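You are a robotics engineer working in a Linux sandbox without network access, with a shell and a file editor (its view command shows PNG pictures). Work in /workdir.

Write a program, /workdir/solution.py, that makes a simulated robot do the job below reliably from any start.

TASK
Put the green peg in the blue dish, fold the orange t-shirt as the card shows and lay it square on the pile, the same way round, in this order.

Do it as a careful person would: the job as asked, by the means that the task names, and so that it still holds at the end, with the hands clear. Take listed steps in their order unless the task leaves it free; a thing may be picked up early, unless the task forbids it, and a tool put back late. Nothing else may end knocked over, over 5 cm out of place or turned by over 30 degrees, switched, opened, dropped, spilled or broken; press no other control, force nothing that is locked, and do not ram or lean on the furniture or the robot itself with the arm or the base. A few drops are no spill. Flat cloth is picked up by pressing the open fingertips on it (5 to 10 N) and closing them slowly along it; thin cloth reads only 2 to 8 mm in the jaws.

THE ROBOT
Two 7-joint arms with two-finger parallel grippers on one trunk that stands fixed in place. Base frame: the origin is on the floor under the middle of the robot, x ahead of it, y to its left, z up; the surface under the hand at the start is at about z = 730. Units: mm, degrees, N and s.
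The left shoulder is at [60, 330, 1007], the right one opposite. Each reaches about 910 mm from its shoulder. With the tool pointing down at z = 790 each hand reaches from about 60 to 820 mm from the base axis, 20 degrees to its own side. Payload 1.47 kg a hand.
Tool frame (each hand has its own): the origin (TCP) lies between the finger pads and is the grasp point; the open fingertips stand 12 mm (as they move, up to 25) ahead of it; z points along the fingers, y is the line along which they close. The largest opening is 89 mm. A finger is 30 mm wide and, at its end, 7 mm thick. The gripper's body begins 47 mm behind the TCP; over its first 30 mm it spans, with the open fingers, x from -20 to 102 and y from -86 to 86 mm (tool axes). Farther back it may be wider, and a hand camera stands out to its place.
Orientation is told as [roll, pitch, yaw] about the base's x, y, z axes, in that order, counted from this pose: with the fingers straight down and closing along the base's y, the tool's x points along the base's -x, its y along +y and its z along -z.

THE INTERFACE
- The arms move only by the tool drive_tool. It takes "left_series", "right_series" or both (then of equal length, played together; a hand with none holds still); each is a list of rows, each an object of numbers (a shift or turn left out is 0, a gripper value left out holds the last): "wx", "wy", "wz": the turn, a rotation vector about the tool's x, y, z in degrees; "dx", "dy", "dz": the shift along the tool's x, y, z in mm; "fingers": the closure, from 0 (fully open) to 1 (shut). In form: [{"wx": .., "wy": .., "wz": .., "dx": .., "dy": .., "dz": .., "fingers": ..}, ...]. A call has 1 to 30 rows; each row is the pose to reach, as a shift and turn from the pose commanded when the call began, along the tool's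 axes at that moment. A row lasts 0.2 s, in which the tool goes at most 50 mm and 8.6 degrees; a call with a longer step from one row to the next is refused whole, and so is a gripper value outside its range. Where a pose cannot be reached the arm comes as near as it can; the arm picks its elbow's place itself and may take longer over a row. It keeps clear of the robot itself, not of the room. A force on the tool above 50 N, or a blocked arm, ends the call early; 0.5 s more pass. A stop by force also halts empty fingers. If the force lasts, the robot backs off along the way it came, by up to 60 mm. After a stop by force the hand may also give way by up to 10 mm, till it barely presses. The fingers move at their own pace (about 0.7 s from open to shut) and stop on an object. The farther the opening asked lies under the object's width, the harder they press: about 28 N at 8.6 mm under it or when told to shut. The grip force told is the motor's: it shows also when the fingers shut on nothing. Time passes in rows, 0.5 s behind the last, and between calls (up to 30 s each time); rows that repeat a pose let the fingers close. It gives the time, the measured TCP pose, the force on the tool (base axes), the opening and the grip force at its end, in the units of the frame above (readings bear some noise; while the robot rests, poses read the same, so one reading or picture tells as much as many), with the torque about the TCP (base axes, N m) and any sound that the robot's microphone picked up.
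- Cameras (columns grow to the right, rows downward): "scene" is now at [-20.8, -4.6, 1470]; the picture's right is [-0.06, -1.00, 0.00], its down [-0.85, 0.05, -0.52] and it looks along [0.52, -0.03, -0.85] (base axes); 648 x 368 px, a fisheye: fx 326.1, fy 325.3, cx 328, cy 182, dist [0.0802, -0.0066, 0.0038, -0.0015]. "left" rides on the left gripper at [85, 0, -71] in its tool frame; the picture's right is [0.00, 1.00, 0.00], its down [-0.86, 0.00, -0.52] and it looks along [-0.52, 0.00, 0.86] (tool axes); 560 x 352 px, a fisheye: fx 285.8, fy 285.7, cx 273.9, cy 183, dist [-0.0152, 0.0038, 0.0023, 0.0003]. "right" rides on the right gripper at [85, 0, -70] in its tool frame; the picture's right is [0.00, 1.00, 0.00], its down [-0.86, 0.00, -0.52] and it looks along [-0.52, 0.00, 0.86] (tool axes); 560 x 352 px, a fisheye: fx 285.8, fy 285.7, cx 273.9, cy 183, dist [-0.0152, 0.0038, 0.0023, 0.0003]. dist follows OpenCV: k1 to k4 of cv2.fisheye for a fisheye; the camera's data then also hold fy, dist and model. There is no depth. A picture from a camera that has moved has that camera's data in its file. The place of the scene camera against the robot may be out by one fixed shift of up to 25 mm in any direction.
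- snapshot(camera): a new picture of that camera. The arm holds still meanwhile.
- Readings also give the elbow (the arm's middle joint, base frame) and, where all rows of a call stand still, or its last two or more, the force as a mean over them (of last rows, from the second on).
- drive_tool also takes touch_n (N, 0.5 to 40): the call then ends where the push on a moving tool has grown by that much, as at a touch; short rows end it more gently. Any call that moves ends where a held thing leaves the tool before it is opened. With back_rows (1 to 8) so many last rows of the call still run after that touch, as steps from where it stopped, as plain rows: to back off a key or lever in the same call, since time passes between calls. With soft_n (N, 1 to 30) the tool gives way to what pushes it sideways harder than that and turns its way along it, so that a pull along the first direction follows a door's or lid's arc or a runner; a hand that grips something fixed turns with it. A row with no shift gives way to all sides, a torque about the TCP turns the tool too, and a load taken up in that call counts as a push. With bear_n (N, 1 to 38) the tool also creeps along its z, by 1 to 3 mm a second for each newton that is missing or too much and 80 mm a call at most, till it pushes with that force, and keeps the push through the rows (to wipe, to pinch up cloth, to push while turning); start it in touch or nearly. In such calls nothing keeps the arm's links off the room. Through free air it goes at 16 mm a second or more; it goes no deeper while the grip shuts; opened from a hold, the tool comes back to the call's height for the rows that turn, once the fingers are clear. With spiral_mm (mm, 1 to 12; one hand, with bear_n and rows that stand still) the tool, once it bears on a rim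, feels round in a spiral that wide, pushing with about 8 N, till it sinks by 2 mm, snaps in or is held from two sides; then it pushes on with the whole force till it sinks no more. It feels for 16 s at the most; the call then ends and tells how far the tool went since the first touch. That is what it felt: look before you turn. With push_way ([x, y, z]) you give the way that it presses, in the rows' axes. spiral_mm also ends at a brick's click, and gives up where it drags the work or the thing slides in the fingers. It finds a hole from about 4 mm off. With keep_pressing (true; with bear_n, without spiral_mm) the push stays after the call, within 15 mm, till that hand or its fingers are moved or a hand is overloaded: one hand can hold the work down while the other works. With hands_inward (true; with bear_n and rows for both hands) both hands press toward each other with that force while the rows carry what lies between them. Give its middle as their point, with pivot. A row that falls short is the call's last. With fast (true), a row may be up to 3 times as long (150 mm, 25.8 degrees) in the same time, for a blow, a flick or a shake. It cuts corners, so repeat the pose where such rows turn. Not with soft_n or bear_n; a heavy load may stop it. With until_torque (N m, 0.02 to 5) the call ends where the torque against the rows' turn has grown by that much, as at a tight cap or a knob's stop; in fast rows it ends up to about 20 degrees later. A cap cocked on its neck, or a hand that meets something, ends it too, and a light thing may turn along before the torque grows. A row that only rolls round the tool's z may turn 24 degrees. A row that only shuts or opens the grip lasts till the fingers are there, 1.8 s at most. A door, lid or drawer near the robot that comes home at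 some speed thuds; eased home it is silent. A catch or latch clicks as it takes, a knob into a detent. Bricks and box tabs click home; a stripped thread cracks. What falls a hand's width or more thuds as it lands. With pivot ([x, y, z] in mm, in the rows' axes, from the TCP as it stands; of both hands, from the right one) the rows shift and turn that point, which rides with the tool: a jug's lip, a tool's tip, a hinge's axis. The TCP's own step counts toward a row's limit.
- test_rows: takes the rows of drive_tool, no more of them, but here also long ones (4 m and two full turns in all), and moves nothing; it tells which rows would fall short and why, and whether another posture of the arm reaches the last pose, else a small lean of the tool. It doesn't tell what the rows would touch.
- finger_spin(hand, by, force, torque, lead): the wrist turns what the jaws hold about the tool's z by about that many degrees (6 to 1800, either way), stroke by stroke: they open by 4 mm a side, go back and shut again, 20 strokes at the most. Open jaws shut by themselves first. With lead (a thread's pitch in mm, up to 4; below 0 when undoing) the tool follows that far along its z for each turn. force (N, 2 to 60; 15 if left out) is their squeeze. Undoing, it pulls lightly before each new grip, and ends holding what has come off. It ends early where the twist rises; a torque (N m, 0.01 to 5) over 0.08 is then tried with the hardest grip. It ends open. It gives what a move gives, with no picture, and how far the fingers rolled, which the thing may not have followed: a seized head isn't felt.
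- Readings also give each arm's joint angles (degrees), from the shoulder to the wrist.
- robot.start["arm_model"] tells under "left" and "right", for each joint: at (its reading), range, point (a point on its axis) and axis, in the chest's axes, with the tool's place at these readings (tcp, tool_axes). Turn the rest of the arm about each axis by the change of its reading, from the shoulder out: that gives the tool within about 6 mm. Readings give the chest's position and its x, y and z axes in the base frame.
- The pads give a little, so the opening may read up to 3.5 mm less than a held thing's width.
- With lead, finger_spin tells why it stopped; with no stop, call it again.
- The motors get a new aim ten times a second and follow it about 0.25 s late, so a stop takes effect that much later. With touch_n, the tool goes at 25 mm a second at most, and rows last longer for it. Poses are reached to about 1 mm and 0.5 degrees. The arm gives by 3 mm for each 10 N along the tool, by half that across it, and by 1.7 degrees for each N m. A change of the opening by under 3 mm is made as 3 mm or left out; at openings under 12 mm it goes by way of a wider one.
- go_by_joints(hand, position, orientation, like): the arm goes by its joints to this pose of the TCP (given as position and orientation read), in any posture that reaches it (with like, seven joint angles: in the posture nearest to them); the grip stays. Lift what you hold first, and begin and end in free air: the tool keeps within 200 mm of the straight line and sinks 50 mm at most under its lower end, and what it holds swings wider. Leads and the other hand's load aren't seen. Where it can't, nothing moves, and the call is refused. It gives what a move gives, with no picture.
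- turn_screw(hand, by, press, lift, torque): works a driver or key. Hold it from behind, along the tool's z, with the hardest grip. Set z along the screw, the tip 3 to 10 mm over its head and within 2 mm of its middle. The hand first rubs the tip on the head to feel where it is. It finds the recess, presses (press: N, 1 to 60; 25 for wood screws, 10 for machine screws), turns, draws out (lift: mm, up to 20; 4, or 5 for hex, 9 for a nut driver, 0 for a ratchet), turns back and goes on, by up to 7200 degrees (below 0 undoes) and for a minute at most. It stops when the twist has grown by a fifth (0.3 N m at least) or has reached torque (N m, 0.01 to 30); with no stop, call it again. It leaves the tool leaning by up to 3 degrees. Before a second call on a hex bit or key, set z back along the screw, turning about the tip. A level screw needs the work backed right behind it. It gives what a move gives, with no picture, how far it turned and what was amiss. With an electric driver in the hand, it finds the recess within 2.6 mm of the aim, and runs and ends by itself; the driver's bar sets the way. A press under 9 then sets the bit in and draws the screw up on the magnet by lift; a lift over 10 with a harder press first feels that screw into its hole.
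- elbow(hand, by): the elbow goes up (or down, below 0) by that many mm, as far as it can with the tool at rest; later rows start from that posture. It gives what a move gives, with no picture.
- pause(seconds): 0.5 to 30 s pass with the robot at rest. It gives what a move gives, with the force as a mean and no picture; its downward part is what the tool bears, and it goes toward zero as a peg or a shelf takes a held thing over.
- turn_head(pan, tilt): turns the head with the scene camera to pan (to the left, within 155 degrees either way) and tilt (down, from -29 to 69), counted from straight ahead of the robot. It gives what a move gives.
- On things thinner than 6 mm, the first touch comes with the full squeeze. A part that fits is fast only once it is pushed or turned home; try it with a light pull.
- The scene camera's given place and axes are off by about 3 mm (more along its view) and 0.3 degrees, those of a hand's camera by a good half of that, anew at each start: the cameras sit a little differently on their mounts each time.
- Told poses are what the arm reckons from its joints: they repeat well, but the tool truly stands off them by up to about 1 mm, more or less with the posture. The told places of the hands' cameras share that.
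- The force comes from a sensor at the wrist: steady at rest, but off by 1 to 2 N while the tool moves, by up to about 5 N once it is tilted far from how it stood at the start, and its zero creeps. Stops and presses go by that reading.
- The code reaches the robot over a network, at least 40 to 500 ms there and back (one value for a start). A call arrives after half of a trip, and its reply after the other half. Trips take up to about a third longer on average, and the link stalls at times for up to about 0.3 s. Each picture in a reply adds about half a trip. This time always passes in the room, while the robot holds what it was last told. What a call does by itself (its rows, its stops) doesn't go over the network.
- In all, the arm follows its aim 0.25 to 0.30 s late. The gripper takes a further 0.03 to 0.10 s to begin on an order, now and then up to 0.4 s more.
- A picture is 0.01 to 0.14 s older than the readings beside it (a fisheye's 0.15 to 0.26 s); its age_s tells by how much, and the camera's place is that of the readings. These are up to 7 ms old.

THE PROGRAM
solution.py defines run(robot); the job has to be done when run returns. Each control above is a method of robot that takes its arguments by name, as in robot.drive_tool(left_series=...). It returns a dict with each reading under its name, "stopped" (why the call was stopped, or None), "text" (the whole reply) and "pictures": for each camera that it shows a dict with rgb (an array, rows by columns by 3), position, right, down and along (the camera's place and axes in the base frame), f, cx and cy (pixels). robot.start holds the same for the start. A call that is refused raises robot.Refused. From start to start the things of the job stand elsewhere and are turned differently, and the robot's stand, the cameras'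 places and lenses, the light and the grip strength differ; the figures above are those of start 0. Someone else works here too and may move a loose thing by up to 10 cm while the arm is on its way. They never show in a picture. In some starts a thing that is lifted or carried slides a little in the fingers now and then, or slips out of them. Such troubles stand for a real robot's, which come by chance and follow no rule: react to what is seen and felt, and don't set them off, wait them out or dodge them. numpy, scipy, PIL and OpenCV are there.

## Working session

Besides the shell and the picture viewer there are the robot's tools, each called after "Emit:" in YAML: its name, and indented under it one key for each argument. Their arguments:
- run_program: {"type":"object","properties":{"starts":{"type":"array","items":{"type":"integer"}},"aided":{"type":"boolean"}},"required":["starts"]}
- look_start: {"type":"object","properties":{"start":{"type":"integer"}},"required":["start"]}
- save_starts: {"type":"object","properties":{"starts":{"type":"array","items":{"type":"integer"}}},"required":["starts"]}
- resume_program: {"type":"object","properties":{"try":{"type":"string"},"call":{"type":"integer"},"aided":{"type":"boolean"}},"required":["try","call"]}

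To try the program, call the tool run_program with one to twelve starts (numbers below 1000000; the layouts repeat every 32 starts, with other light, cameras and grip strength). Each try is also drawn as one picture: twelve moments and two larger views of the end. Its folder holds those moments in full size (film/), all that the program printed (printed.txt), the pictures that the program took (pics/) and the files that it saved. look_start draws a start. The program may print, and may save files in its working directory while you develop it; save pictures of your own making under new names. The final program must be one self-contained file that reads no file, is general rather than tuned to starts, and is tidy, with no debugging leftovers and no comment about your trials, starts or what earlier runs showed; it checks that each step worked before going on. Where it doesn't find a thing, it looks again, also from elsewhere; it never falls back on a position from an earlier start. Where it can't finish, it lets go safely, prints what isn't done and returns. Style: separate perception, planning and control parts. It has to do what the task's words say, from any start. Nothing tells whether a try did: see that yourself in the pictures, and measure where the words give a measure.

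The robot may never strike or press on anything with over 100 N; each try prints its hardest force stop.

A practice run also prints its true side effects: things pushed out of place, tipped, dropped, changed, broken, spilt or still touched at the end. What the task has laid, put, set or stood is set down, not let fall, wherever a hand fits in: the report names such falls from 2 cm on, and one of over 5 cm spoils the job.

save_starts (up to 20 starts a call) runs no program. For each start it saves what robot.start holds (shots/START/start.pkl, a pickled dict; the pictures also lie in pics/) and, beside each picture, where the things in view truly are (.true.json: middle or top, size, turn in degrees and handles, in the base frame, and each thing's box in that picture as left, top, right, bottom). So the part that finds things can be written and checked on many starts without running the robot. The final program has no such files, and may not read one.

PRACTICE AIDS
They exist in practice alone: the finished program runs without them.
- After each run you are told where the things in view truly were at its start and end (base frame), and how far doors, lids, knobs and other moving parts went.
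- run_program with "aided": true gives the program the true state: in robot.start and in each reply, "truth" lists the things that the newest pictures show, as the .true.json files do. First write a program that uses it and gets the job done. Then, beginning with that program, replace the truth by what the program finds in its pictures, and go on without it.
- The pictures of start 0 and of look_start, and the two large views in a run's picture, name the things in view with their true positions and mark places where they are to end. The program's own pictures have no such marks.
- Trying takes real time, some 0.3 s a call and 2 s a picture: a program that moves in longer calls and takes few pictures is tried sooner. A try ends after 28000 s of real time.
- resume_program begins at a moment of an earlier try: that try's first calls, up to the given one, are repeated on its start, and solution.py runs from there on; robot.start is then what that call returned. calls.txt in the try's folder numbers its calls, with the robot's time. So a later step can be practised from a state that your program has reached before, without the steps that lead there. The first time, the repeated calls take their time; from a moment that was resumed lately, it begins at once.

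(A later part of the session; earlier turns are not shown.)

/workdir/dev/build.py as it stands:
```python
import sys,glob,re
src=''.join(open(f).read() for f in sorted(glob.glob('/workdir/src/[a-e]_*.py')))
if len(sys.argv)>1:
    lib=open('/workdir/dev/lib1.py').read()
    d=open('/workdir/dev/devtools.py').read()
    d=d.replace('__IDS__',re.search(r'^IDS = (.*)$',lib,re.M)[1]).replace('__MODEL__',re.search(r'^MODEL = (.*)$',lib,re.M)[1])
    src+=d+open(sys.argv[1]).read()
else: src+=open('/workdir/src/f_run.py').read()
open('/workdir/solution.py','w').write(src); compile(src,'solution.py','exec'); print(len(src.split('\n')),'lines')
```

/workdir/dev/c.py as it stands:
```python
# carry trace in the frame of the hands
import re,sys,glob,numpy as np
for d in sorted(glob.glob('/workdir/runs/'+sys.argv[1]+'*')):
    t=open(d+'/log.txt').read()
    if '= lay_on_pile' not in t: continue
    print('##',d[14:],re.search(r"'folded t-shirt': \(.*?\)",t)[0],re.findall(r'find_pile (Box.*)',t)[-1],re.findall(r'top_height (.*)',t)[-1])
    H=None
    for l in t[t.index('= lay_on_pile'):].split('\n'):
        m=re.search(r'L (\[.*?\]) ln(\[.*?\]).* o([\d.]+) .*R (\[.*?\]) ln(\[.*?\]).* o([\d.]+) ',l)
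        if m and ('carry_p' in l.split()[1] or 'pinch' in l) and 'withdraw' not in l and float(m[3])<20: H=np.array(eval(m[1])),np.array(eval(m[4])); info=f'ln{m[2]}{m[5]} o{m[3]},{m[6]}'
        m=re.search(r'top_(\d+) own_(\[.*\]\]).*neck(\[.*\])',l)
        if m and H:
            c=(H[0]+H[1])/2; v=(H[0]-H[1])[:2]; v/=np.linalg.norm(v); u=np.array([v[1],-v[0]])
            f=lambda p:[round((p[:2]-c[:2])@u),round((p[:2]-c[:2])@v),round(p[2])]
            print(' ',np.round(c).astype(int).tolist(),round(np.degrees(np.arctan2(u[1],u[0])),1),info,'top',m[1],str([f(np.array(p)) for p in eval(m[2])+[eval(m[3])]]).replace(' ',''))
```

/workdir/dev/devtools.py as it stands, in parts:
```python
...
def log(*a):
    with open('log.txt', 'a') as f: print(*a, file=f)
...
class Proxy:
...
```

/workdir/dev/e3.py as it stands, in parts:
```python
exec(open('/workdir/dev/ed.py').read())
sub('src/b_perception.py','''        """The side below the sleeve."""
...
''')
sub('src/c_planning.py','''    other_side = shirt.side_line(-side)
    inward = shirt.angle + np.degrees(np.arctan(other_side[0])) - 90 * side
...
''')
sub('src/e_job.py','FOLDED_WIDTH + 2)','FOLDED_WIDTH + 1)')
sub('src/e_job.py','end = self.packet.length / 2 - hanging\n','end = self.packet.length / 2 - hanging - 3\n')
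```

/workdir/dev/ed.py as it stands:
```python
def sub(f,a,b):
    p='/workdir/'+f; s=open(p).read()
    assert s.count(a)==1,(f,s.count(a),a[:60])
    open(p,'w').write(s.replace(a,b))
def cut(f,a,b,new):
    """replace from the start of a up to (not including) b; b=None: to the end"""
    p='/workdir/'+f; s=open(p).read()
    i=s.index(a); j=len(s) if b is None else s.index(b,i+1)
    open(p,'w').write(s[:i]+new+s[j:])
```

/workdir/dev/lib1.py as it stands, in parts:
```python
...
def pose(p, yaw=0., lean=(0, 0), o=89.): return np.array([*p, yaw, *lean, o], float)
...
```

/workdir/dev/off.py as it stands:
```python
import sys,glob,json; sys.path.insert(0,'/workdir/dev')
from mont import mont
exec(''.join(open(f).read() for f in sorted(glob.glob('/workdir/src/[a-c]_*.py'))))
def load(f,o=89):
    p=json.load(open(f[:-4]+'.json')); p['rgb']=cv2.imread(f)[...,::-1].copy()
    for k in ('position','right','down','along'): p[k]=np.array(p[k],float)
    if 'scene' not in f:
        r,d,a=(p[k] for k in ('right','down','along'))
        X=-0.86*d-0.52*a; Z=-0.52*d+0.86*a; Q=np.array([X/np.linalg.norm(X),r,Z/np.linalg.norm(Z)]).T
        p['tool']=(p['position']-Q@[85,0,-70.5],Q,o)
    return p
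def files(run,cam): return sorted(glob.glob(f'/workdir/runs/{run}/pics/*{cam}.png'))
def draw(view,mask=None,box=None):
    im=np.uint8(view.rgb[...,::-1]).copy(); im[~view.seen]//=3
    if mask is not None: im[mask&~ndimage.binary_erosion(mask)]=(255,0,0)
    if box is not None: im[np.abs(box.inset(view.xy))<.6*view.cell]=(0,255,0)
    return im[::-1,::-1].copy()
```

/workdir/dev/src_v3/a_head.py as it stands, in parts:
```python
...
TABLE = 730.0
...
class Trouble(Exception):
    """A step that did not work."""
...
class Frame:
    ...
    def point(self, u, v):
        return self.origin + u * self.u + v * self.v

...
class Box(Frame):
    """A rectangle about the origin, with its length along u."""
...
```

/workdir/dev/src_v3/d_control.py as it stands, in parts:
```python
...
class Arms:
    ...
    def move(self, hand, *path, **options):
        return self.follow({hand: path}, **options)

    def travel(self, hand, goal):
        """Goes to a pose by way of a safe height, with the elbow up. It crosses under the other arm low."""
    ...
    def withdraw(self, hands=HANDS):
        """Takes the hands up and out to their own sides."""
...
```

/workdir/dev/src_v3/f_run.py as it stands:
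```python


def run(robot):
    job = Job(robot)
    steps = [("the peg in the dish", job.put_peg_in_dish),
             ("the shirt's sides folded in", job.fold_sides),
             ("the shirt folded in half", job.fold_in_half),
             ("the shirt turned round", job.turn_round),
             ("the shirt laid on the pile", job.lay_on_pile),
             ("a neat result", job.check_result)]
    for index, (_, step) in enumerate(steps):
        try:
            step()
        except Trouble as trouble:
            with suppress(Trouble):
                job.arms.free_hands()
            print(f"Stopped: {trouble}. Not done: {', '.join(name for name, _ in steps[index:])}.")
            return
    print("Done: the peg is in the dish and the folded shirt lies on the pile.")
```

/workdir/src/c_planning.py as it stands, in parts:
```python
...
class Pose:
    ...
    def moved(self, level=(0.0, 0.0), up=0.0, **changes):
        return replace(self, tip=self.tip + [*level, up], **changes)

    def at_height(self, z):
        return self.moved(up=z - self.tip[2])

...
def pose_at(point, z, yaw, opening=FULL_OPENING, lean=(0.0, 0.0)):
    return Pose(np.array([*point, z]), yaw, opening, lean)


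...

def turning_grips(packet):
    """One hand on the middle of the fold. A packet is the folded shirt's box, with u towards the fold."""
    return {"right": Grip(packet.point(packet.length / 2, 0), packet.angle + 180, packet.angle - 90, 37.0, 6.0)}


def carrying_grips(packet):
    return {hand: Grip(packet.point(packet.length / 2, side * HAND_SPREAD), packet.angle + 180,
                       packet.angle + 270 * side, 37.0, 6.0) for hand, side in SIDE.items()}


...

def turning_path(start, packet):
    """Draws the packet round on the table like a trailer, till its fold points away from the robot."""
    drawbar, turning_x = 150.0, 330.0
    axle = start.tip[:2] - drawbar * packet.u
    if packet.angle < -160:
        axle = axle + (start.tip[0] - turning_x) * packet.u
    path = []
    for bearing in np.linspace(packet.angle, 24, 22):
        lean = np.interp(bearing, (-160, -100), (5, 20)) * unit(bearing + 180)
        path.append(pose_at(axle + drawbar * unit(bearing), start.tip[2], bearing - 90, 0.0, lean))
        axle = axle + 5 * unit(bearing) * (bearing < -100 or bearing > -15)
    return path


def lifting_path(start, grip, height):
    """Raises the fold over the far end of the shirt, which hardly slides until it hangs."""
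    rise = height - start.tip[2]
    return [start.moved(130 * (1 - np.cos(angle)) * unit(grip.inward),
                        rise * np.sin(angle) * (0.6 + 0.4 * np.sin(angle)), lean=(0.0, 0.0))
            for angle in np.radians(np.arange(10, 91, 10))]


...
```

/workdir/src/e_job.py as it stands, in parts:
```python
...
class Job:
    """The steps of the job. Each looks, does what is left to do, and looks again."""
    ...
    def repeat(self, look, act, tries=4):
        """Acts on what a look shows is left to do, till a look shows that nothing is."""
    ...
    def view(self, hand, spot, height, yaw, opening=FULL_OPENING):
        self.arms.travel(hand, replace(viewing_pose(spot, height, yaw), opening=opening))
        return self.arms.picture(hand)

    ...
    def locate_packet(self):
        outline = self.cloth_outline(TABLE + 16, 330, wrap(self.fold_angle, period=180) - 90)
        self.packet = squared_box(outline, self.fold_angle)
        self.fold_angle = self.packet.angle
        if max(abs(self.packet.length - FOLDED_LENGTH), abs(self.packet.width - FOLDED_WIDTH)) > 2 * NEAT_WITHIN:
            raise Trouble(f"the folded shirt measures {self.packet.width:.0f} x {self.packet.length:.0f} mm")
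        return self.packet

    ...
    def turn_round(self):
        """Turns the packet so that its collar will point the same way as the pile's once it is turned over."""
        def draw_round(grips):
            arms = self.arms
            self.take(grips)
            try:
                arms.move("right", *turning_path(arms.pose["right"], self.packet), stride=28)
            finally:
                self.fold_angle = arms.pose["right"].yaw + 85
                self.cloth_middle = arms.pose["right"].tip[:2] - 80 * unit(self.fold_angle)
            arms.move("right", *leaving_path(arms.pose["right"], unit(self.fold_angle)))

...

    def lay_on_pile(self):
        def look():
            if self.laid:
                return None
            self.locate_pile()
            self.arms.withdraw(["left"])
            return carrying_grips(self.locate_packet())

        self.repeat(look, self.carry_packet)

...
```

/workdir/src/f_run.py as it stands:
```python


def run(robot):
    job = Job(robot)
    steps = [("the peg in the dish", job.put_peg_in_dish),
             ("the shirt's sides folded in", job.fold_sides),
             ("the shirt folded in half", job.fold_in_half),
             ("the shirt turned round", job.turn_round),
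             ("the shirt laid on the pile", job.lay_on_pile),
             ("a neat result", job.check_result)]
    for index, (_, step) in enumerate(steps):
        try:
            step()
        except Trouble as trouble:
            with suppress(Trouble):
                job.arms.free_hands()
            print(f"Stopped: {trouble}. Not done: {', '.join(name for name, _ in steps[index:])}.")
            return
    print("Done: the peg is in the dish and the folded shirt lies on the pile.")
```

View /workdir/dev/m1.png

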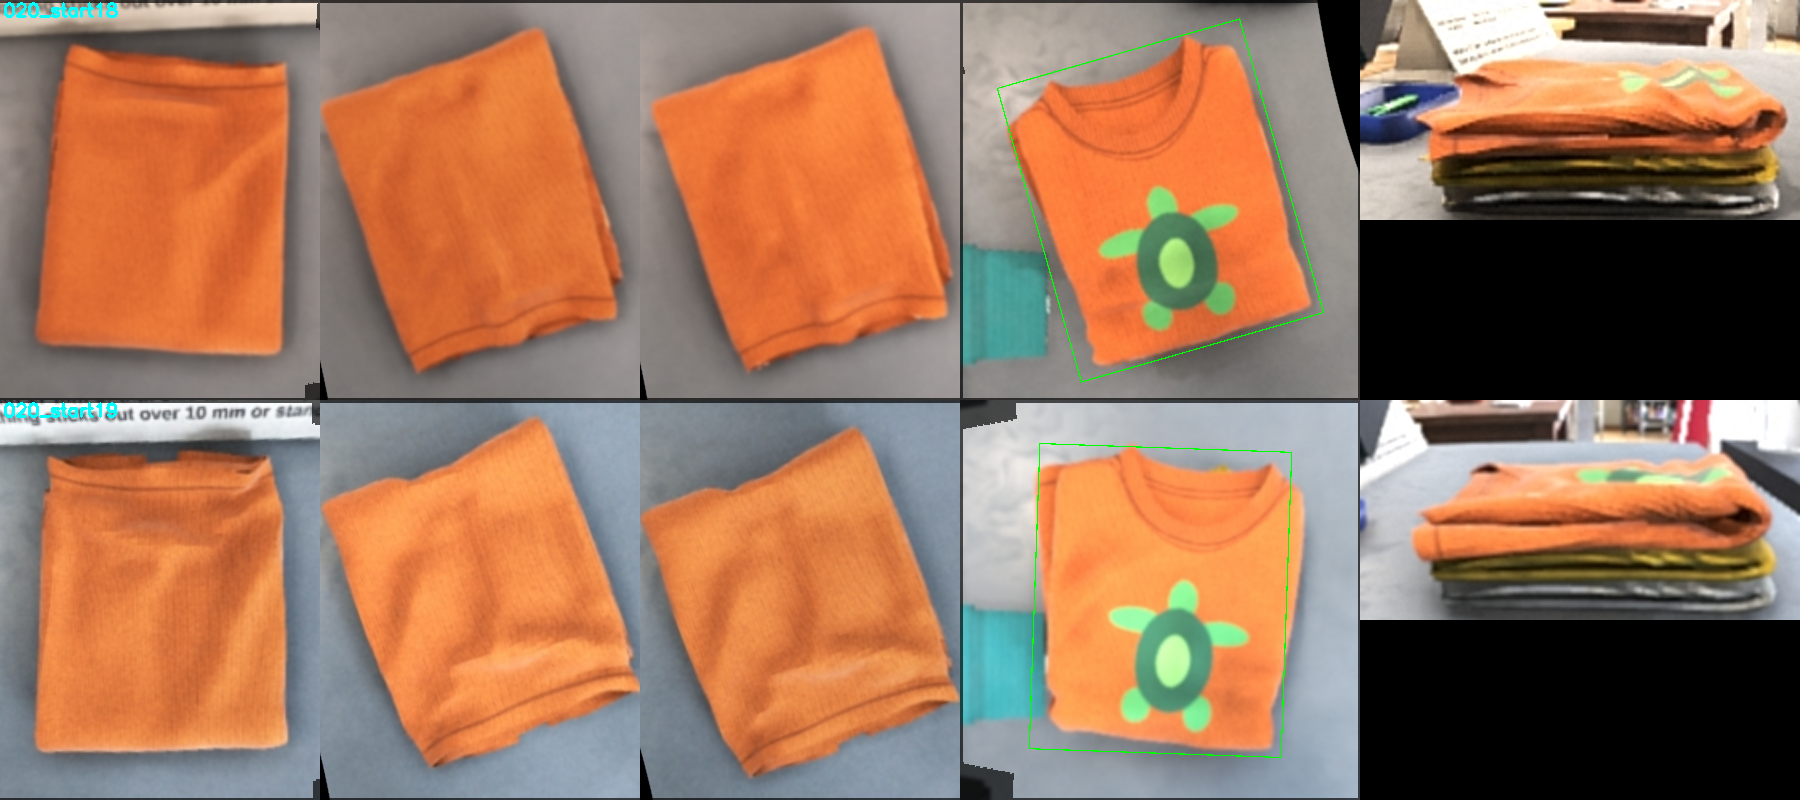

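```bash
cd /workdir && head -c 1500 dev/x2.py; echo; echo ------; head -c 1700 dev/x3.py; echo; echo ------; head -c 1500 dev/x4.py; echo; echo -----; grep "snap left" runs/020_start19/log.txt | grep neck | tail -1; grep -n "draw_round\|^1[456][0-9] " runs/020_start19/log.txt | cut -c1-110 | sed -n 1,40p | grep "view\|draw\|withdraw" | head -20; python3 - <<'EOF'
import json
t=json.load(open('/workdir/shots/0/pics/000_scene.true.json'))
t=t if isinstance(t,list) else t.get('things',t)
for x in t:
    if 'shirt' in x['name']: print(x)
EOF
```

```text
def run(robot):
    P = Proxy(robot); job = Job(P); arms = job.arms
    job.pile = Box(np.array([465.4, 161.8]), -3.7, 223, 180); job.pile_top = 766.
    def eye(): P.snapshot(camera='left')
    try:
        picture = job.view('right', (630, -165), 330, -90)
        packet = squared_box(find_cloth(TopView(picture, (630, -165), 220, TABLE + 12), job.pile), 0.); log(show(packet))
        arms.travel('left', pose_at((500, 100), 860, 270, lean=(0, -35)))
        grip = Grip(packet.point(-packet.length / 2, 0), packet.angle, packet.angle - 90, opening=47., scoop=8.)
        job.take_cloth({'right': grip}); eye(); P.snapshot(camera='right')
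        s = arms.pose['right']; L = 200
        path = [s.moved(0.55 * L * (1 - np.cos(a)) * packet.u, (1005 - s.tip[2]) * np.sin(a) * (0.6 + 0.4 * np.sin(a))) for a in np.radians(np.arange(10, 91, 10))]
        arms.move('right', *path[:4], stride=30); eye()
        arms.move('right', *path[4:], stride=30); eye(); P.snapshot(camera='scene')
        arms.travel('left', pose_at((480, 470), 900, 270, lean=(0, -35)))
        pile = job.pile; top = job.pile_top
        s = arms.pose['right']
        turned = replace(s, yaw=pile.angle - 270)
        over = pose_at(pile.point(pile.length / 2 + 20, 0), 1005, turned.yaw, 0., 15 * pile.u)
        arms.move('right', turned); eye(); P.snapshot(camera='scene')
        arms.move('right', over, stride=25); eye()
        def at(u, z, lean): return pose_at(pile.point(u, 0), top + z, turned.yaw, 0., lean * pile.
------
def run(robot):
    P = Proxy(robot); job = Job(P); arms = job.arms
    job.pile = Box(np.array([465.4, 161.8]), -3.7, 223, 180); job.pile_top = 766.
    def eye(*c):
        for k in c or ('scene',): P.snapshot(camera=k)
    def packet_at(spot):
        picture = job.view('right', spot, 330, -90)
        packet = squared_box(find_cloth(TopView(picture, spot, 220, TABLE + 12), job.pile), 0.); log(show(packet)); return packet
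    try:
        packet = packet_at((630, -165))
        grip = Grip(packet.point(-packet.length / 2, 0), packet.angle, packet.angle - 90, opening=37., scoop=6.)
        job.take_cloth({'right': grip})
        s = arms.pose['right']
        arms.move('right', s.moved(-130 * packet.u, 2, lean=30 * packet.u), stride=22)
        arms.move('right', *release_path(arms.pose['right'], -packet.u))
        packet = packet_at(packet.point(-130, 0))
        arms.withdraw(['right'])
        grips = {'left': Grip(packet.point(packet.length / 2 - 40, packet.width / 2), packet.angle - 90, packet.angle + 180, 47., 9.),
                 'right': Grip(packet.point(-packet.length / 2 + 30, packet.width / 2), packet.angle - 90, packet.angle, 47., 9.)}
        log(job.take_cloth(grips)); eye('left', 'right')
        S = dict(arms.pose); pile = job.pile; top = job.pile_top
        path = {h: [s.moved(-60 * np.sin(a) * packet.v, (950 - s.tip[2]) * np.sin(a), lean=s.lean * np.cos(a)) for a in np.radians(np.arange(15, 91, 15))] for h, s in S.items()}
        arms.follow(path, stride=30); eye('scene', 'left', 'right')
        U = {h: packet.local(s.tip[:2])[0] for h, s in S.items()}
        def at(*rows): return {h: [pose_at(pile.point(U[h], v), top + z, S[h].yaw + pile.angle 
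------
def run(robot):
    P = Proxy(robot); job = Job(P); arms = job.arms
    job.pile = Box(np.array([465.4, 161.8]), -3.7, 223, 180); job.pile_top = 766.
    def eye(*c):
        for k in c or ('scene',): P.snapshot(camera=k)
    def packet_at(spot, angle=0.):
        picture = job.view('right', spot, 330, -90)
        packet = squared_box(find_cloth(TopView(picture, spot, 260, TABLE + 12), job.pile), angle); log(show(packet)); return packet
    try:
        packet = packet_at((630, -165))
        arms.travel('left', pose_at((470, 230), 900, 270, lean=(0, -35)))
        grip = Grip(packet.point(-packet.length / 2, 0), packet.angle, packet.angle - 270, opening=37., scoop=6.)
        job.take_cloth({'right': grip})
        s = arms.pose['right']; L = 150
        def at(axle, h, lean=20): return pose_at(axle + L * unit(h), s.tip[2], h - 450, 0., -lean * unit(h))
        h = packet.angle + 180; axle = s.tip[:2] - L * unit(h)
        axle = axle + (s.tip[0] - 330) * unit(h)
        arms.move('right', at(axle, h, 5), stride=25); eye('left')
        for a, b in ((h, 240), (240, 300), (300, 360)):
            path = []
            for k in np.linspace(a, b, 7)[1:]:
                axle = axle + np.radians(10) * (40 if k < 270 else 0) * unit(k); path.append(at(axle, k))
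            arms.move('right', *path, stride=30); eye('left')
        arms.move('right', *release_path(arms.pose['right'], unit(0)))
        packet = packet_at(axle + 65 * unit(0))
        eye('left')
        arms.withdraw
-----
188 snap left cent[559,241,910] top_1014 own_[[557,299,785],[558,210,796],[573,292,887],[560,199,884]] lies0.08 neck[575,219,805]
148:141 travel/view* t=212.5 w=572 | R [590.1,-220.0,941.0] ln[0,19] F[0,0,0] o88.8 g0 J[-2,13,6,104,19,64,-95
149:142 travel/view t=213.5 w=573 | R [590.1,-220.0,941.1] ln[0,19] F[0,0,0] o88.8 g0 J[-2,12,6,104,19,64,-95]
152:145 withdraw/take t=217.6 w=580 | L [430.9,380.1,999.4] ln[0,0] F[0,0,0] o88.8 g0 J[-5,-20,-2,128,-1,72,83
161:153 draw_round/turn_round t=237.1 w=722 | R [503.2,-335.7,748.9] ln[-7,19] F[-1,0,0] o6.4 g19 J[26,27,-37,
162:154 draw_round/turn_round t=241.5 w=822 | R [606.5,-135.5,750.8] ln[-18,-8] F[0,0,0] o5.6 g18 J[32,55,-19,
163:155 draw_round/turn_round t=243.9 w=837 | R [638.3,-124.8,809.9] ln[-17,-7] F[0,0,0] o31.6 g0 J[27,61,-18,
164:156 travel/view t=245.1 w=839 | R [637.1,-124.8,927.9] ln[0,0] F[0,1,0] o31.6 g0 J[36,31,-22,80,12,72,-102
165:157 travel/view* t=246.6 w=840 | R [546.8,-207.8,941.5] ln[-6,18] F[0,0,0] o31.6 g0 J[0,9,6,107,19,69,-111
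166:158 travel/view t=248.0 w=842 | R [546.9,-207.9,941.3] ln[-6,18] F[0,0,0] o88.8 g0 J[0,9,6,107,19,70,-111]
170:161 withdraw/locate_pile t=251.3 w=848 | R [429.9,-380.2,1000.5] ln[0,0] F[0,0,0] o88.8 g0 J[-7,-20,-1,128
171:162 travel/view* t=255.7 w=854 | L [416.9,291.9,991.8] ln[0,-19] F[0,0,0] o88.8 g0 J[-5,-22,-1,132,19,74,-
172:163 travel/view t=256.7 w=855 | L [416.9,291.8,991.8] ln[0,-19] F[0,0,0] o88.8 g0 J[-5,-22,-1,132,19,74,-1
176:166 withdraw/look t=259.4 w=860 | L [430.2,380.3,1000.1] ln[0,0] F[0,0,0] o88.8 g0 J[-9,-20,1,128,1,72,-99
177:167 travel/view* t=260.9 w=862 | R [554.9,-207.8,941.6] ln[-7,18] F[0,0,0] o88.8 g0 J[1,12,5,104,18,71,-11
178:168 travel/view t=261.9 w=863 | R [554.6,-208.4,941.7] ln[-7,18] F[0,0,0] o88.8 g0 J[0,12,5,104,18,71,-112
{'name': 'orange t-shirt', 'centre': [536.0, -215.0, 732.0], 'corners': [[651.0, -468.0, 733.0], [651.0, 37.0, 733.0], [305.0, -49.0, 732.0], [304.0, -382.0, 732.0]], 'top_z': 738.0, 'own_corners': [[304.0, -382.0, 732.0], [305.0, -49.0, 732.0], [651.0, 37.0, 733.0], [651.0, -468.0, 733.0]], 'lies_open': 1.0, 'neck': [739.0, -215.0, 732.0], 'box': [295, 95, 460, 224]}
{'name': 'folded t-shirt', 'centre': [465.0, 165.0, 761.0], 'size': [189.0, 229.0, 21.0], 'yaw': -95.0, 'tilt': 0, 'foot_top_z': [751.0, 772.0], 'box': [213, 136, 288, 207]}
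{'name': 'folded t-shirt', 'centre': [463.0, 153.0, 740.0], 'size': [189.0, 229.0, 21.0], 'yaw': -97.0, 'tilt': 0, 'foot_top_z': [728.0, 752.0], 'box': [215, 149, 290, 212]}
```

```bash
cd /workdir && cat > dev/x7.py <<'EOF'
def run(robot):
    P = Proxy(robot); job = Job(P); arms = job.arms
    job.pile = Box(np.array([416.9, 243.4]), -0.6, 221, 177); job.pile_top = 766.
    log({'folded t-shirt': ([416.0, 244.0, 761.0], -92.0)})
    packet = Box(np.array([590.8, -171.7]), -180.5, 221, 178)
    arms.withdraw()
    arms.travel('left', pose_at((470, 130), 860, 270, lean=(0, -40)))
    start = pose_at(packet.origin, TABLE + 30, packet.angle - 90)
    arms.travel('right', start)
    arms.move('right', start.at_height(TABLE - 8), stride=3, touch_n=2)
    s = arms.pose['right']; P.snapshot(camera='left')
    for k in range(1, 4):
        z = arms.pose['right'].tip[2]
        arms.move('right', s.moved((-30 * k, 0), yaw=s.yaw + 65 * k).at_height(z), bear_n=3); P.snapshot(camera='left')
    job.cloth_middle = arms.pose['right'].tip[:2]; job.fold_angle = 10
    job.locate_packet()
EOF
python3 dev/build.py dev/x7.py; sed -n 143,145p runs/020_start19/calls.txt
```

```text
1046 lines
143 214.7 s pause
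144 214.7 s snapshot
145 217.6 s drive_tool
```

Emit:
resume_program:
  try: "020_start19"
  call: 144
  aided: true

```text
start 19: the program ran to its end; ended at 244 s after 18 calls; force stops 0; side effects: none; picture: runs/021_start19/film.png
truly, at the start (base frame, mm): green peg middle [357.0, 73.0, 738.0], turned 27.0 degrees; kid dish top [677.0, 175.0, 735.0], turned -90.0 degrees; orange t-shirt middle [486.0, -165.0, 732.0], its own corners (two of the hem, then the upper outer ends) [[254.0, -332.0, 732.0], [255.0, 1.0, 732.0], [601.0, 87.0, 733.0], [601.0, -418.0, 733.0]], the middle of its top edge [689.0, -165.0, 732.0], 100% lying open; folded t-shirt middle [416.0, 244.0, 761.0], turned -92.0 degrees; folded t-shirt middle [414.0, 234.0, 740.0], turned -94.0 degrees; folding card middle [800.0, -220.0, 845.0], turned -89.0 degrees; teal mailer right inner wall middle [356.0, 377.0, 731.0], turned to -0.0 degrees (shut 90.0, open 0.0); teal mailer right wall top middle [356.0, 409.0, 731.0], turned to -0.0 degrees (shut 90.0, open 0.0); blue dish middle [677.0, 175.0, 744.0], turned -90.0 degrees; teal mailer right outer wall middle [356.0, 442.0, 731.0], turned to -0.0 degrees (shut 90.0, open 0.0); teal mailer right back ear middle [436.0, 452.0, 731.0], turned to 0.0 degrees (shut 90.0, open 0.0); teal mailer right lid wing middle [517.0, 461.0, 731.0], turned to 0.0 degrees (shut 90.0, open 0.0); teal mailer right front ear middle [277.0, 453.0, 731.0], turned to -0.0 degrees (shut 90.0, open 0.0)
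truly, at the end (base frame, mm): green peg middle [680.0, 174.0, 743.0], turned 89.0 degrees; kid dish top [677.0, 175.0, 735.0], turned -90.0 degrees; orange t-shirt middle [514.0, -166.0, 741.0], its own corners (two of the hem, then the upper outer ends) [[387.0, -155.0, 732.0], [396.0, -203.0, 732.0], [502.0, -106.0, 740.0], [510.0, -212.0, 745.0]], the middle of its top edge [416.0, -182.0, 732.0], 26% lying open; folded t-shirt middle [416.0, 244.0, 761.0], turned -92.0 degrees; folded t-shirt middle [414.0, 234.0, 740.0], turned -94.0 degrees; blue dish middle [677.0, 175.0, 744.0], turned -90.0 degrees; teal mailer right inner wall middle [356.0, 377.0, 731.0], turned to -0.0 degrees (shut 90.0, open 0.0); teal mailer right wall top middle [356.0, 409.0, 731.0], turned to -0.0 degrees (shut 90.0, open 0.0); folding card middle [800.0, -220.0, 845.0], turned -89.0 degrees; teal mailer right back ear middle [436.0, 452.0, 731.0], turned to 0.0 degrees (shut 90.0, open 0.0); teal mailer right outer wall middle [356.0, 442.0, 731.0], turned to -0.0 degrees (shut 90.0, open 0.0); teal mailer right lid wing middle [517.0, 461.0, 731.0], turned to 0.0 degrees (shut 90.0, open 0.0); felt pen middle [761.0, 321.0, 737.0], turned 86.0 degrees; teal mailer right front ear middle [277.0, 453.0, 731.0], turned to -0.0 degrees (shut 90.0, open 0.0); felt pen cap middle [817.0, 317.0, 737.0], turned 86.0 degrees; teal mailer back wall middle [437.0, 555.0, 731.0], turned to -0.0 degrees (shut 90.0, open 0.0)
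truly, parts that move: teal mailer right inner wall turns from 90 (shut) to 0 (open) degrees: -0 at the start, -0 to -0 on the way, -0 at the end; teal mailer right wall top turns from 90 (shut) to 0 (open) degrees: -0 at the start, -0 to -0 on the way, -0 at the end; teal mailer right outer wall turns from 90 (shut) to 0 (open) degrees: -0 at the start, -0 to -0 on the way, -0 at the end; teal mailer right back ear turns from 90 (shut) to 0 (open) degrees: 0 at the start, 0 to 0 on the way, 0 at the end; teal mailer right lid wing turns from 90 (shut) to 0 (open) degrees: 0 at the start, 0 to 0 on the way, 0 at the end; teal mailer right front ear turns from 90 (shut) to 0 (open) degrees: -0 at the start, -0 to -0 on the way, -0 at the end; teal mailer back wall turns from 90 (shut) to 0 (open) degrees: -0 at the start, -0 to -0 on the way, -0 at the end; teal mailer lid turns from 90 (shut) to 0 (open) degrees: -0 at the start, -0 to -0 on the way, -0 at the end
```

```bash
cd /workdir && cut -c1-200 runs/021_start19/log.txt | tail -18; cat > dev/q.py <<'EOF'
# quick sheet of a run's own pictures (left rotated 180 when asked)
import sys,glob,cv2,numpy as np
fs=[f for a in sys.argv[1].split(',') for f in sorted(glob.glob('/workdir/runs/'+a+'*/pics/*.png')) if '/000_' not in f and 'scene' not in f]
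fs=fs[-int(sys.argv[2]):] if len(sys.argv)>2 else fs
ims=[]
for f in fs:
    im=cv2.imread(f)[:250,60:500].copy(); cv2.putText(im,f.split('/')[3][:3]+' '+f.split('/')[-1][:-4],(3,14),0,.5,(255,255,0),1); ims.append(im)
n=min(4,len(ims))
while len(ims)%n: ims.append(ims[0]*0)
cv2.imwrite('/workdir/dev/m1.png',np.vstack([np.hstack(ims[i:i+n]) for i in range(0,len(ims),n)]))
EOF
python3 dev/q.py 021
```

```text
1 withdraw/_run_code t=217.5 w=287 | L [430.0,380.4,1000.5] ln[0,0] F[0,0,0] o88.8 g0 J[-5,-21,-2,128,-1,72,82] | R [431.0,-379.6,999.0] ln[0,0] F[0,0,0] o88.8 g0 J[-8,-20,0,128,0,72,-98]
2 travel/_run_code* t=219.4 w=289 | L [470.5,130.1,929.7] ln[0,-40] F[0,0,0] o88.8 g0 J[52,-8,-43,133,44,54,72]
3 travel/_run_code t=220.6 w=291 | L [469.8,130.2,860.0] ln[0,-40] F[0,0,0] o88.8 g0 J[52,3,-43,136,57,52,58]
4 travel/_run_code* t=226.2 w=294 | R [590.9,-171.8,930.6] ln[0,0] F[0,0,0] o88.8 g0 J[18,17,-2,98,0,66,106]
5 travel/_run_code t=227.8 w=295 | R [590.7,-171.5,760.3] ln[0,0] F[0,0,0] o88.8 g0 J[18,30,-2,108,1,42,106]
6 _run_code/_run_module_as_main t=231.0 w=307 | R [590.8,-171.7,726.5] ln[0,0] F[0,0,2] o88.8 g0 J[18,34,-2,108,2,38,106] stopped in row 13 (right hand): the force on the tool changed by as much as wa
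7 snap left cent[580,-172,741] top_770 own_[[705,-196,732],[702,-149,732],[585,-232,741],[588,-128,745]] lies0.27 neck[679,-165,732]
8 _run_code/_run_module_as_main t=233.5 w=326 | R [561.0,-171.6,725.9] ln[0,0] F[0,1,3] o89.2 g0 J[7,30,11,116,-10,35,50]
9 snap left cent[558,-183,741] top_770 own_[[642,-87,732],[599,-66,732],[613,-209,741],[525,-154,745]] lies0.27 neck[603,-94,732]
10 _run_code/_run_module_as_main t=235.9 w=343 | R [531.0,-172.6,725.8] ln[0,0] F[0,0,3] o88.8 g0 J[-4,28,23,122,-20,33,-6]
11 snap left cent[541,-180,741] top_771 own_[[495,-62,732],[456,-91,732],[590,-144,741],[500,-197,745]] lies0.27 neck[483,-100,732]
12 _run_code/_run_module_as_main t=238.4 w=361 | R [501.3,-172.3,726.3] ln[0,0] F[0,-1,3] o88.8 g0 J[-18,27,36,128,-30,33,-64]
13 snap left cent[514,-166,741] top_771 own_[[387,-155,732],[397,-203,732],[502,-106,741],[511,-211,745]] lies0.26 neck[416,-183,732]
14 travel/view t=240.1 w=370 | R [499.3,-173.5,926.8] ln[0,0] F[0,0,0] o88.8 g0 J[-30,0,49,120,0,60,-85]
15 travel/view* t=241.9 w=371 | R [508.8,-220.4,941.6] ln[-3,19] F[0,0,0] o88.8 g0 J[-37,0,41,119,21,65,-106]
16 travel/view t=242.9 w=372 | R [508.8,-220.1,941.5] ln[-3,19] F[0,0,0] o88.8 g0 J[-37,0,41,119,21,65,-105]
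18 snap right cent[514,-166,741] top_770 own_[[387,-155,732],[396,-203,732],[502,-106,740],[510,-212,745]] lies0.26 neck[416,-182,732]
   > squared_box Box [499.5, -168.1] a6.0 218x177 
```

View /workdir/dev/m1.png

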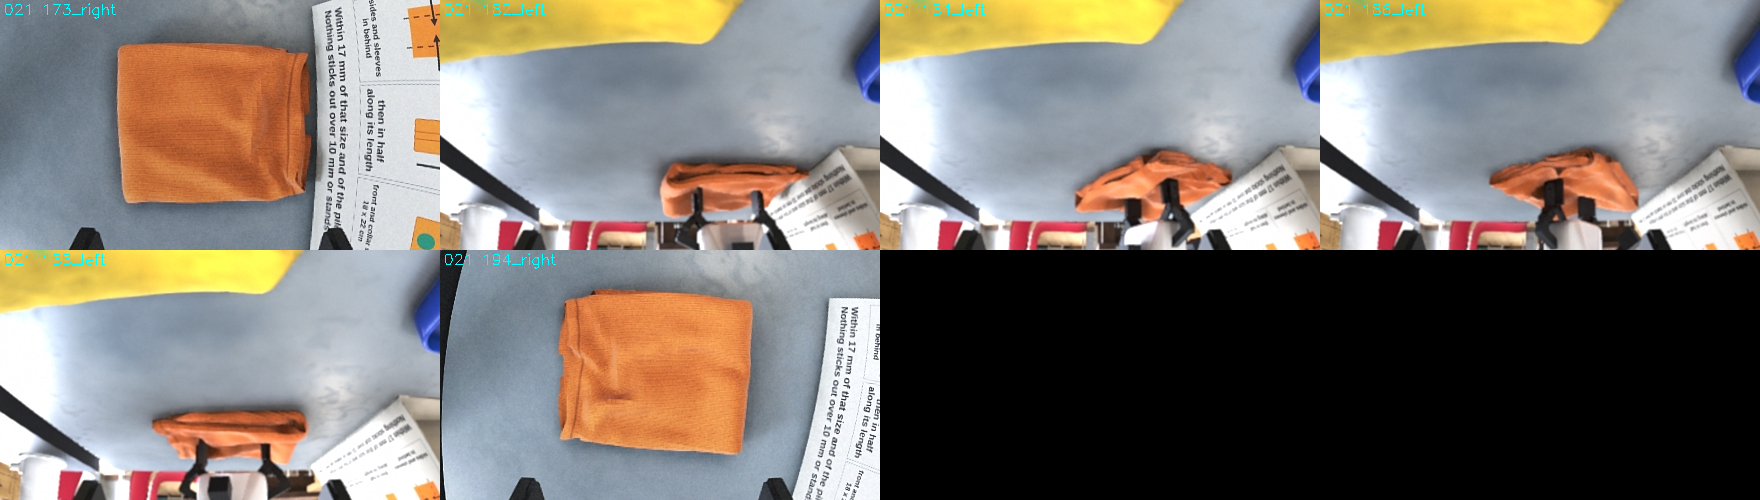

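```bash
cd /workdir && cat > dev/e4.py <<'EOF'
exec(open('/workdir/dev/ed.py').read())
cut('src/c_planning.py','def turning_grips(','def carrying_grips','')
sub('src/c_planning.py','''def carrying_grips(packet):
''','''def carrying_grips(packet):
    """Both hands on the fold. A packet is the folded shirt's box, with u towards the fold."""
''')
cut('src/c_planning.py','def turning_path(','def lifting_path','''def turning_path(start, packet):
    """Spins the packet under the fingertips till its fold points ahead, and slides it to where both hands reach it."""
    way = np.array([490.0, max(packet.origin[1], -215.0)]) - packet.origin
    turn = 20 - packet.angle
    return [start.moved(slid * way, yaw=start.yaw + spun * turn) for slid, spun in ((0.6, 0.3), (1.0, 1.0))]


''')
cut('src/e_job.py','        def draw_round(','    def lay_on_pile','''        def spin(packet):
            arms = self.arms
            above = pose_at(packet.origin, TABLE + 30, packet.angle - 90)
            arms.travel("right", above)
            if not arms.move("right", above.at_height(TABLE - 12), stride=3, touch_n=2):
                raise Trouble("the folded shirt was not felt")
            try:
                arms.move("right", *turning_path(arms.pose["right"], packet), bear_n=4)
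            finally:
                self.fold_angle, self.cloth_middle = arms.pose["right"].yaw + 85, arms.pose["right"].tip[:2]

        self.repeat(lambda: self.packet if self.locate_packet().angle < -10 else None, spin)

''')
EOF
python3 dev/e4.py
cat > dev/x8.py <<'EOF'
def run(robot):
    P = Proxy(robot); job = Job(P); arms = job.arms; P.watch = ('carry_packet',)
    log({'folded t-shirt': ([416.0, 244.0, 761.0], -92.0)})
    job.pile = Box(np.array([416.9, 243.4]), -0.6, 221, 177); job.pile_top = 766.
    job.cloth_middle = np.array([590.8, -171.7]); job.fold_angle = -180.
    for step in (job.turn_round, job.lay_on_pile):
        log('=====', step.__name__); step()
    job.view('left', job.pile.origin, 380, job.pile.angle + 90)
    job.arms.travel('left', pose_at(job.pile.point(0, 250), 850, 270 + job.pile.angle, lean=-40 * job.pile.v)); P.snapshot(camera='left')
EOF
python3 dev/build.py dev/x8.py
```

```text
1029 lines
```

Emit:
resume_program:
  try: "020_start19"
  call: 144
  aided: true

```text
start 19: the program ran to its end; ended at 312 s after 53 calls; force stops 0; side effects: none; picture: runs/022_start19/film.png
truly, at the start (base frame, mm): green peg middle [357.0, 73.0, 738.0], turned 27.0 degrees; kid dish top [677.0, 175.0, 735.0], turned -90.0 degrees; orange t-shirt middle [486.0, -165.0, 732.0], its own corners (two of the hem, then the upper outer ends) [[254.0, -332.0, 732.0], [255.0, 1.0, 732.0], [601.0, 87.0, 733.0], [601.0, -418.0, 733.0]], the middle of its top edge [689.0, -165.0, 732.0], 100% lying open; folded t-shirt middle [416.0, 244.0, 761.0], turned -92.0 degrees; folded t-shirt middle [414.0, 234.0, 740.0], turned -94.0 degrees; folding card middle [800.0, -220.0, 845.0], turned -89.0 degrees; teal mailer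 right inner wall middle [356.0, 377.0, 731.0], turned to -0.0 degrees (shut 90.0, open 0.0); teal mailer right wall top middle [356.0, 409.0, 731.0], turned to -0.0 degrees (shut 90.0, open 0.0); blue dish middle [677.0, 175.0, 744.0], turned -90.0 degrees; teal mailer right outer wall middle [356.0, 442.0, 731.0], turned to -0.0 degrees (shut 90.0, open 0.0); teal mailer right back ear middle [436.0, 452.0, 731.0], turned to 0.0 degrees (shut 90.0, open 0.0); teal mailer right lid wing middle [517.0, 461.0, 731.0], turned to 0.0 degrees (shut 90.0, open 0.0); teal mailer right front ear middle [277.0, 453.0, 731.0], turned to -0.0 degrees (shut 90.0, open 0.0)
truly, at the end (base frame, mm): green peg middle [680.0, 174.0, 743.0], turned 89.0 degrees; kid dish top [677.0, 175.0, 735.0], turned -90.0 degrees; orange t-shirt middle [407.0, 248.0, 783.0], its own corners (two of the hem, then the upper outer ends) [[523.0, 308.0, 777.0], [519.0, 197.0, 780.0], [435.0, 301.0, 786.0], [439.0, 212.0, 780.0]], the middle of its top edge [511.0, 233.0, 780.0], 27% lying open; teal mailer back wall middle [437.0, 555.0, 731.0], turned to -0.0 degrees (shut 90.0, open 0.0); teal mailer right back ear middle [436.0, 452.0, 731.0], turned to 0.0 degrees (shut 90.0, open 0.0); teal mailer middle [356.0, 555.0, 731.0], turned -90.0 degrees; teal mailer right outer wall middle [356.0, 442.0, 731.0], turned to -0.0 degrees (shut 90.0, open 0.0); teal mailer lid middle [517.0, 555.0, 731.0], turned to -0.0 degrees (shut 90.0, open 0.0); teal mailer right lid wing middle [517.0, 461.0, 731.0], turned to 0.0 degrees (shut 90.0, open 0.0); teal mailer right wall top middle [356.0, 409.0, 731.0], turned to -0.0 degrees (shut 90.0, open 0.0); teal mailer right inner wall middle [356.0,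 377.0, 731.0], turned to -0.0 degrees (shut 90.0, open 0.0); teal mailer left back ear middle [436.0, 657.0, 731.0], turned to 0.0 degrees (shut 90.0, open 0.0); teal mailer front wall middle [275.0, 555.0, 731.0], turned to 0.0 degrees (shut 90.0, open 0.0); teal mailer right front ear middle [277.0, 453.0, 731.0], turned to -0.0 degrees (shut 90.0, open 0.0); teal mailer left lid wing middle [517.0, 648.0, 731.0], turned to 0.0 degrees (shut 90.0, open 0.0); teal mailer tuck flap middle [592.0, 555.0, 731.0], turned to -0.0 degrees (shut 90.0, open 0.0)
truly, parts that move: teal mailer right inner wall turns from 90 (shut) to 0 (open) degrees: -0 at the start, -0 to -0 on the way, -0 at the end; teal mailer right wall top turns from 90 (shut) to 0 (open) degrees: -0 at the start, -0 to -0 on the way, -0 at the end; teal mailer right outer wall turns from 90 (shut) to 0 (open) degrees: -0 at the start, -0 to -0 on the way, -0 at the end; teal mailer right back ear turns from 90 (shut) to 0 (open) degrees: 0 at the start, 0 to 0 on the way, 0 at the end; teal mailer right lid wing turns from 90 (shut) to 0 (open) degrees: 0 at the start, 0 to 0 on the way, 0 at the end; teal mailer right front ear turns from 90 (shut) to 0 (open) degrees: -0 at the start, -0 to -0 on the way, -0 at the end; teal mailer back wall turns from 90 (shut) to 0 (open) degrees: -0 at the start, -0 to -0 on the way, -0 at the end; teal mailer lid turns from 90 (shut) to 0 (open) degrees: -0 at the start, -0 to -0 on the way, -0 at the end
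```

```bash
cd /workdir && grep "spin\|squared_box\|set_on" runs/022_start19/log.txt | cut -c1-150; python3 dev/c.py 022; python3 dev/f.py 020_start19,022; N=2 python3 dev/s.py 022
```

```text
   > squared_box Box [590.6, -171.7] a-180.3 221x178 
5 travel/spin* t=222.6 w=10 | R [590.2,-172.0,929.9] ln[0,0] F[0,0,0] o88.8 g0 J[21,16,-5,98,2,65,106]
6 travel/spin t=224.2 w=11 | R [589.9,-171.3,760.1] ln[0,0] F[0,0,0] o88.8 g0 J[21,30,-4,108,4,42,105]
7 spin/turn_round t=227.4 w=24 | R [590.2,-171.1,726.9] ln[0,0] F[0,0,2] o88.8 g1 J[20,34,-4,108,4,38,104] stopped in row 13 (right hand): the force o
8 spin/turn_round t=233.2 w=64 | R [489.6,-171.3,724.9] ln[0,0] F[1,-1,4] o88.8 g0 J[-16,25,34,130,-28,31,-70]
   > squared_box Box [487.2, -170.2] a14.5 218x178 
   > squared_box Box [417.0, 243.1] a-0.7 221x178 
   > squared_box Box [487.0, -170.5] a14.5 218x178 
   > set_on_edges l:d-2,o35 r:d2,o39 
   > squared_box Box [393.3, 241.1] a-0.3 179x177 
020_start19  near  +4 far  +2 left  +3 right -11 size 227x190 wn172 wf208 off[ 3. -6.] da-0.1 out8 top806 neck[ 97. -25.] pk['221x178', '218x178']
022_start19  near  +8 far  -4 left  +6 right  -4 size 217x191 wn179 wf202 off[1. 1.] da+0.4 out4 top807 neck[95. -8.] pk['221x178', '218x178']Traceback (most recent call last):
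  File "/workdir/dev/c.py", line 6, in <module>
    print('##',d[14:],re.search(r"'folded t-shirt': \(.*?\)",t)[0],re.findall(r'find_pile (Box.*)',t)[-1],re.findall(r'top_height (.*)',t)[-1])
                                                                                                          ~~~~~~~~~~~~~~~~~~~~~~~~~~~~~~~~^^^^
IndexError: list index out of range
```

View /workdir/dev/m1.png

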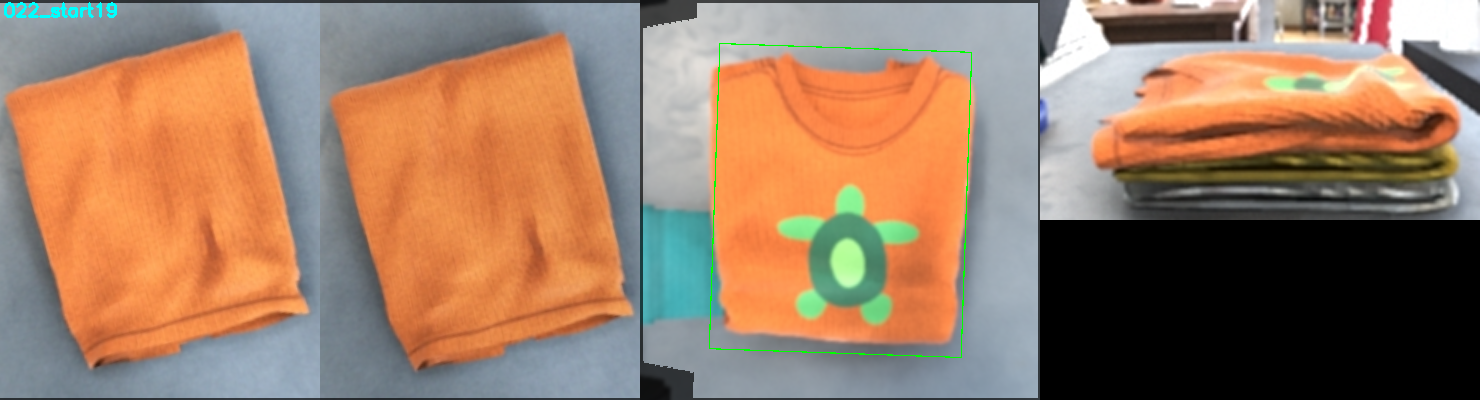

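```bash
cd /workdir && tail -8 runs/022_start19/calls.txt; cat > dev/x6.py <<'EOF'
def run(robot):
    P = Proxy(robot); job = Job(P); arms = job.arms
    log({'folded t-shirt': ([416.0, 244.0, 761.0], -92.0)})
    pile = job.pile = Box(np.array([417.0, 243.1]), -0.7, 221, 178); top = 766
    def pat(s, u, v, z):
        return pose_at(pile.point(u, s * (v + 7)), z, pile.angle + 180, 0.0, -6 * s * pile.v)
    for s in (1, -1):
        arms.travel('left', pat(s, 90, 120, top + 70))
        path = []
        for u in (20, 55, 90): path += [pat(s, u, 112, top + 9), pat(s, u, 79, top + 9), pat(s, u, 112, top + 9)]
        arms.move('left', path[0], cramped=True)
        arms.move('left', *path[1:], stride=10, cramped=True)
    job.view('left', job.pile.origin, 380, job.pile.angle + 90)
    job.arms.travel('left', pose_at(job.pile.point(0, 250), 850, 270 + job.pile.angle, lean=-40 * job.pile.v)); P.snapshot(camera='left')
EOF
python3 dev/build.py dev/x6.py
```

```text
190 300.0 s drive_tool
191 304.6 s go_by_joints
192 305.6 s drive_tool
193 306.8 s pause
194 306.8 s snapshot
195 310.4 s go_by_joints
196 311.6 s drive_tool
197 311.7 s snapshot
1034 lines
```

Emit:
resume_program:
  try: "022_start19"
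  call: 194
  aided: true

```text
start 19: the program ran to its end; ended at 347 s after 19 calls; force stops 0; side effects: none; picture: runs/023_start19/film.png
truly, at the start (base frame, mm): green peg middle [357.0, 73.0, 738.0], turned 27.0 degrees; kid dish top [677.0, 175.0, 735.0], turned -90.0 degrees; orange t-shirt middle [486.0, -165.0, 732.0], its own corners (two of the hem, then the upper outer ends) [[254.0, -332.0, 732.0], [255.0, 1.0, 732.0], [601.0, 87.0, 733.0], [601.0, -418.0, 733.0]], the middle of its top edge [689.0, -165.0, 732.0], 100% lying open; folded t-shirt middle [416.0, 244.0, 761.0], turned -92.0 degrees; folded t-shirt middle [414.0, 234.0, 740.0], turned -94.0 degrees; folding card middle [800.0, -220.0, 845.0], turned -89.0 degrees; teal mailer right inner wall middle [356.0, 377.0, 731.0], turned to -0.0 degrees (shut 90.0, open 0.0); teal mailer right wall top middle [356.0, 409.0, 731.0], turned to -0.0 degrees (shut 90.0, open 0.0); blue dish middle [677.0, 175.0, 744.0], turned -90.0 degrees; teal mailer right outer wall middle [356.0, 442.0, 731.0], turned to -0.0 degrees (shut 90.0, open 0.0); teal mailer right back ear middle [436.0, 452.0, 731.0], turned to 0.0 degrees (shut 90.0, open 0.0); teal mailer right lid wing middle [517.0, 461.0, 731.0], turned to 0.0 degrees (shut 90.0, open 0.0); teal mailer right front ear middle [277.0, 453.0, 731.0], turned to -0.0 degrees (shut 90.0, open 0.0)
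truly, at the end (base frame, mm): green peg middle [680.0, 174.0, 743.0], turned 89.0 degrees; kid dish top [677.0, 175.0, 735.0], turned -90.0 degrees; orange t-shirt middle [407.0, 246.0, 784.0], its own corners (two of the hem, then the upper outer ends) [[522.0, 300.0, 778.0], [519.0, 198.0, 783.0], [436.0, 300.0, 786.0], [439.0, 212.0, 780.0]], the middle of its top edge [511.0, 232.0, 778.0], 26% lying open; teal mailer back wall middle [437.0, 555.0, 731.0], turned to -0.0 degrees (shut 90.0, open 0.0); teal mailer right back ear middle [436.0, 452.0, 731.0], turned to 0.0 degrees (shut 90.0, open 0.0); teal mailer middle [356.0, 555.0, 731.0], turned -90.0 degrees; teal mailer right outer wall middle [356.0, 442.0, 731.0], turned to -0.0 degrees (shut 90.0, open 0.0); teal mailer lid middle [517.0, 555.0, 731.0], turned to -0.0 degrees (shut 90.0, open 0.0); teal mailer right lid wing middle [517.0, 461.0, 731.0], turned to 0.0 degrees (shut 90.0, open 0.0); teal mailer right wall top middle [356.0, 409.0, 731.0], turned to -0.0 degrees (shut 90.0, open 0.0); teal mailer right inner wall middle [356.0, 377.0, 731.0], turned to -0.0 degrees (shut 90.0, open 0.0); teal mailer left back ear middle [436.0, 657.0, 731.0], turned to 0.0 degrees (shut 90.0, open 0.0); teal mailer front wall middle [275.0, 555.0, 731.0], turned to 0.0 degrees (shut 90.0, open 0.0); teal mailer right front ear middle [277.0, 453.0, 731.0], turned to -0.0 degrees (shut 90.0, open 0.0); teal mailer left lid wing middle [517.0, 648.0, 731.0], turned to 0.0 degrees (shut 90.0, open 0.0); teal mailer tuck flap middle [592.0, 555.0, 731.0], turned to -0.0 degrees (shut 90.0, open 0.0)
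truly, parts that move: teal mailer right inner wall turns from 90 (shut) to 0 (open) degrees: -0 at the start, -0 to -0 on the way, -0 at the end; teal mailer right wall top turns from 90 (shut) to 0 (open) degrees: -0 at the start, -0 to -0 on the way, -0 at the end; teal mailer right outer wall turns from 90 (shut) to 0 (open) degrees: -0 at the start, -0 to -0 on the way, -0 at the end; teal mailer right back ear turns from 90 (shut) to 0 (open) degrees: 0 at the start, 0 to 0 on the way, 0 at the end; teal mailer right lid wing turns from 90 (shut) to 0 (open) degrees: 0 at the start, 0 to 0 on the way, 0 at the end; teal mailer right front ear turns from 90 (shut) to 0 (open) degrees: -0 at the start, -0 to -0 on the way, -0 at the end; teal mailer back wall turns from 90 (shut) to 0 (open) degrees: -0 at the start, -0 to -0 on the way, -0 at the end; teal mailer lid turns from 90 (shut) to 0 (open) degrees: -0 at the start, -0 to -0 on the way, -0 at the end
```

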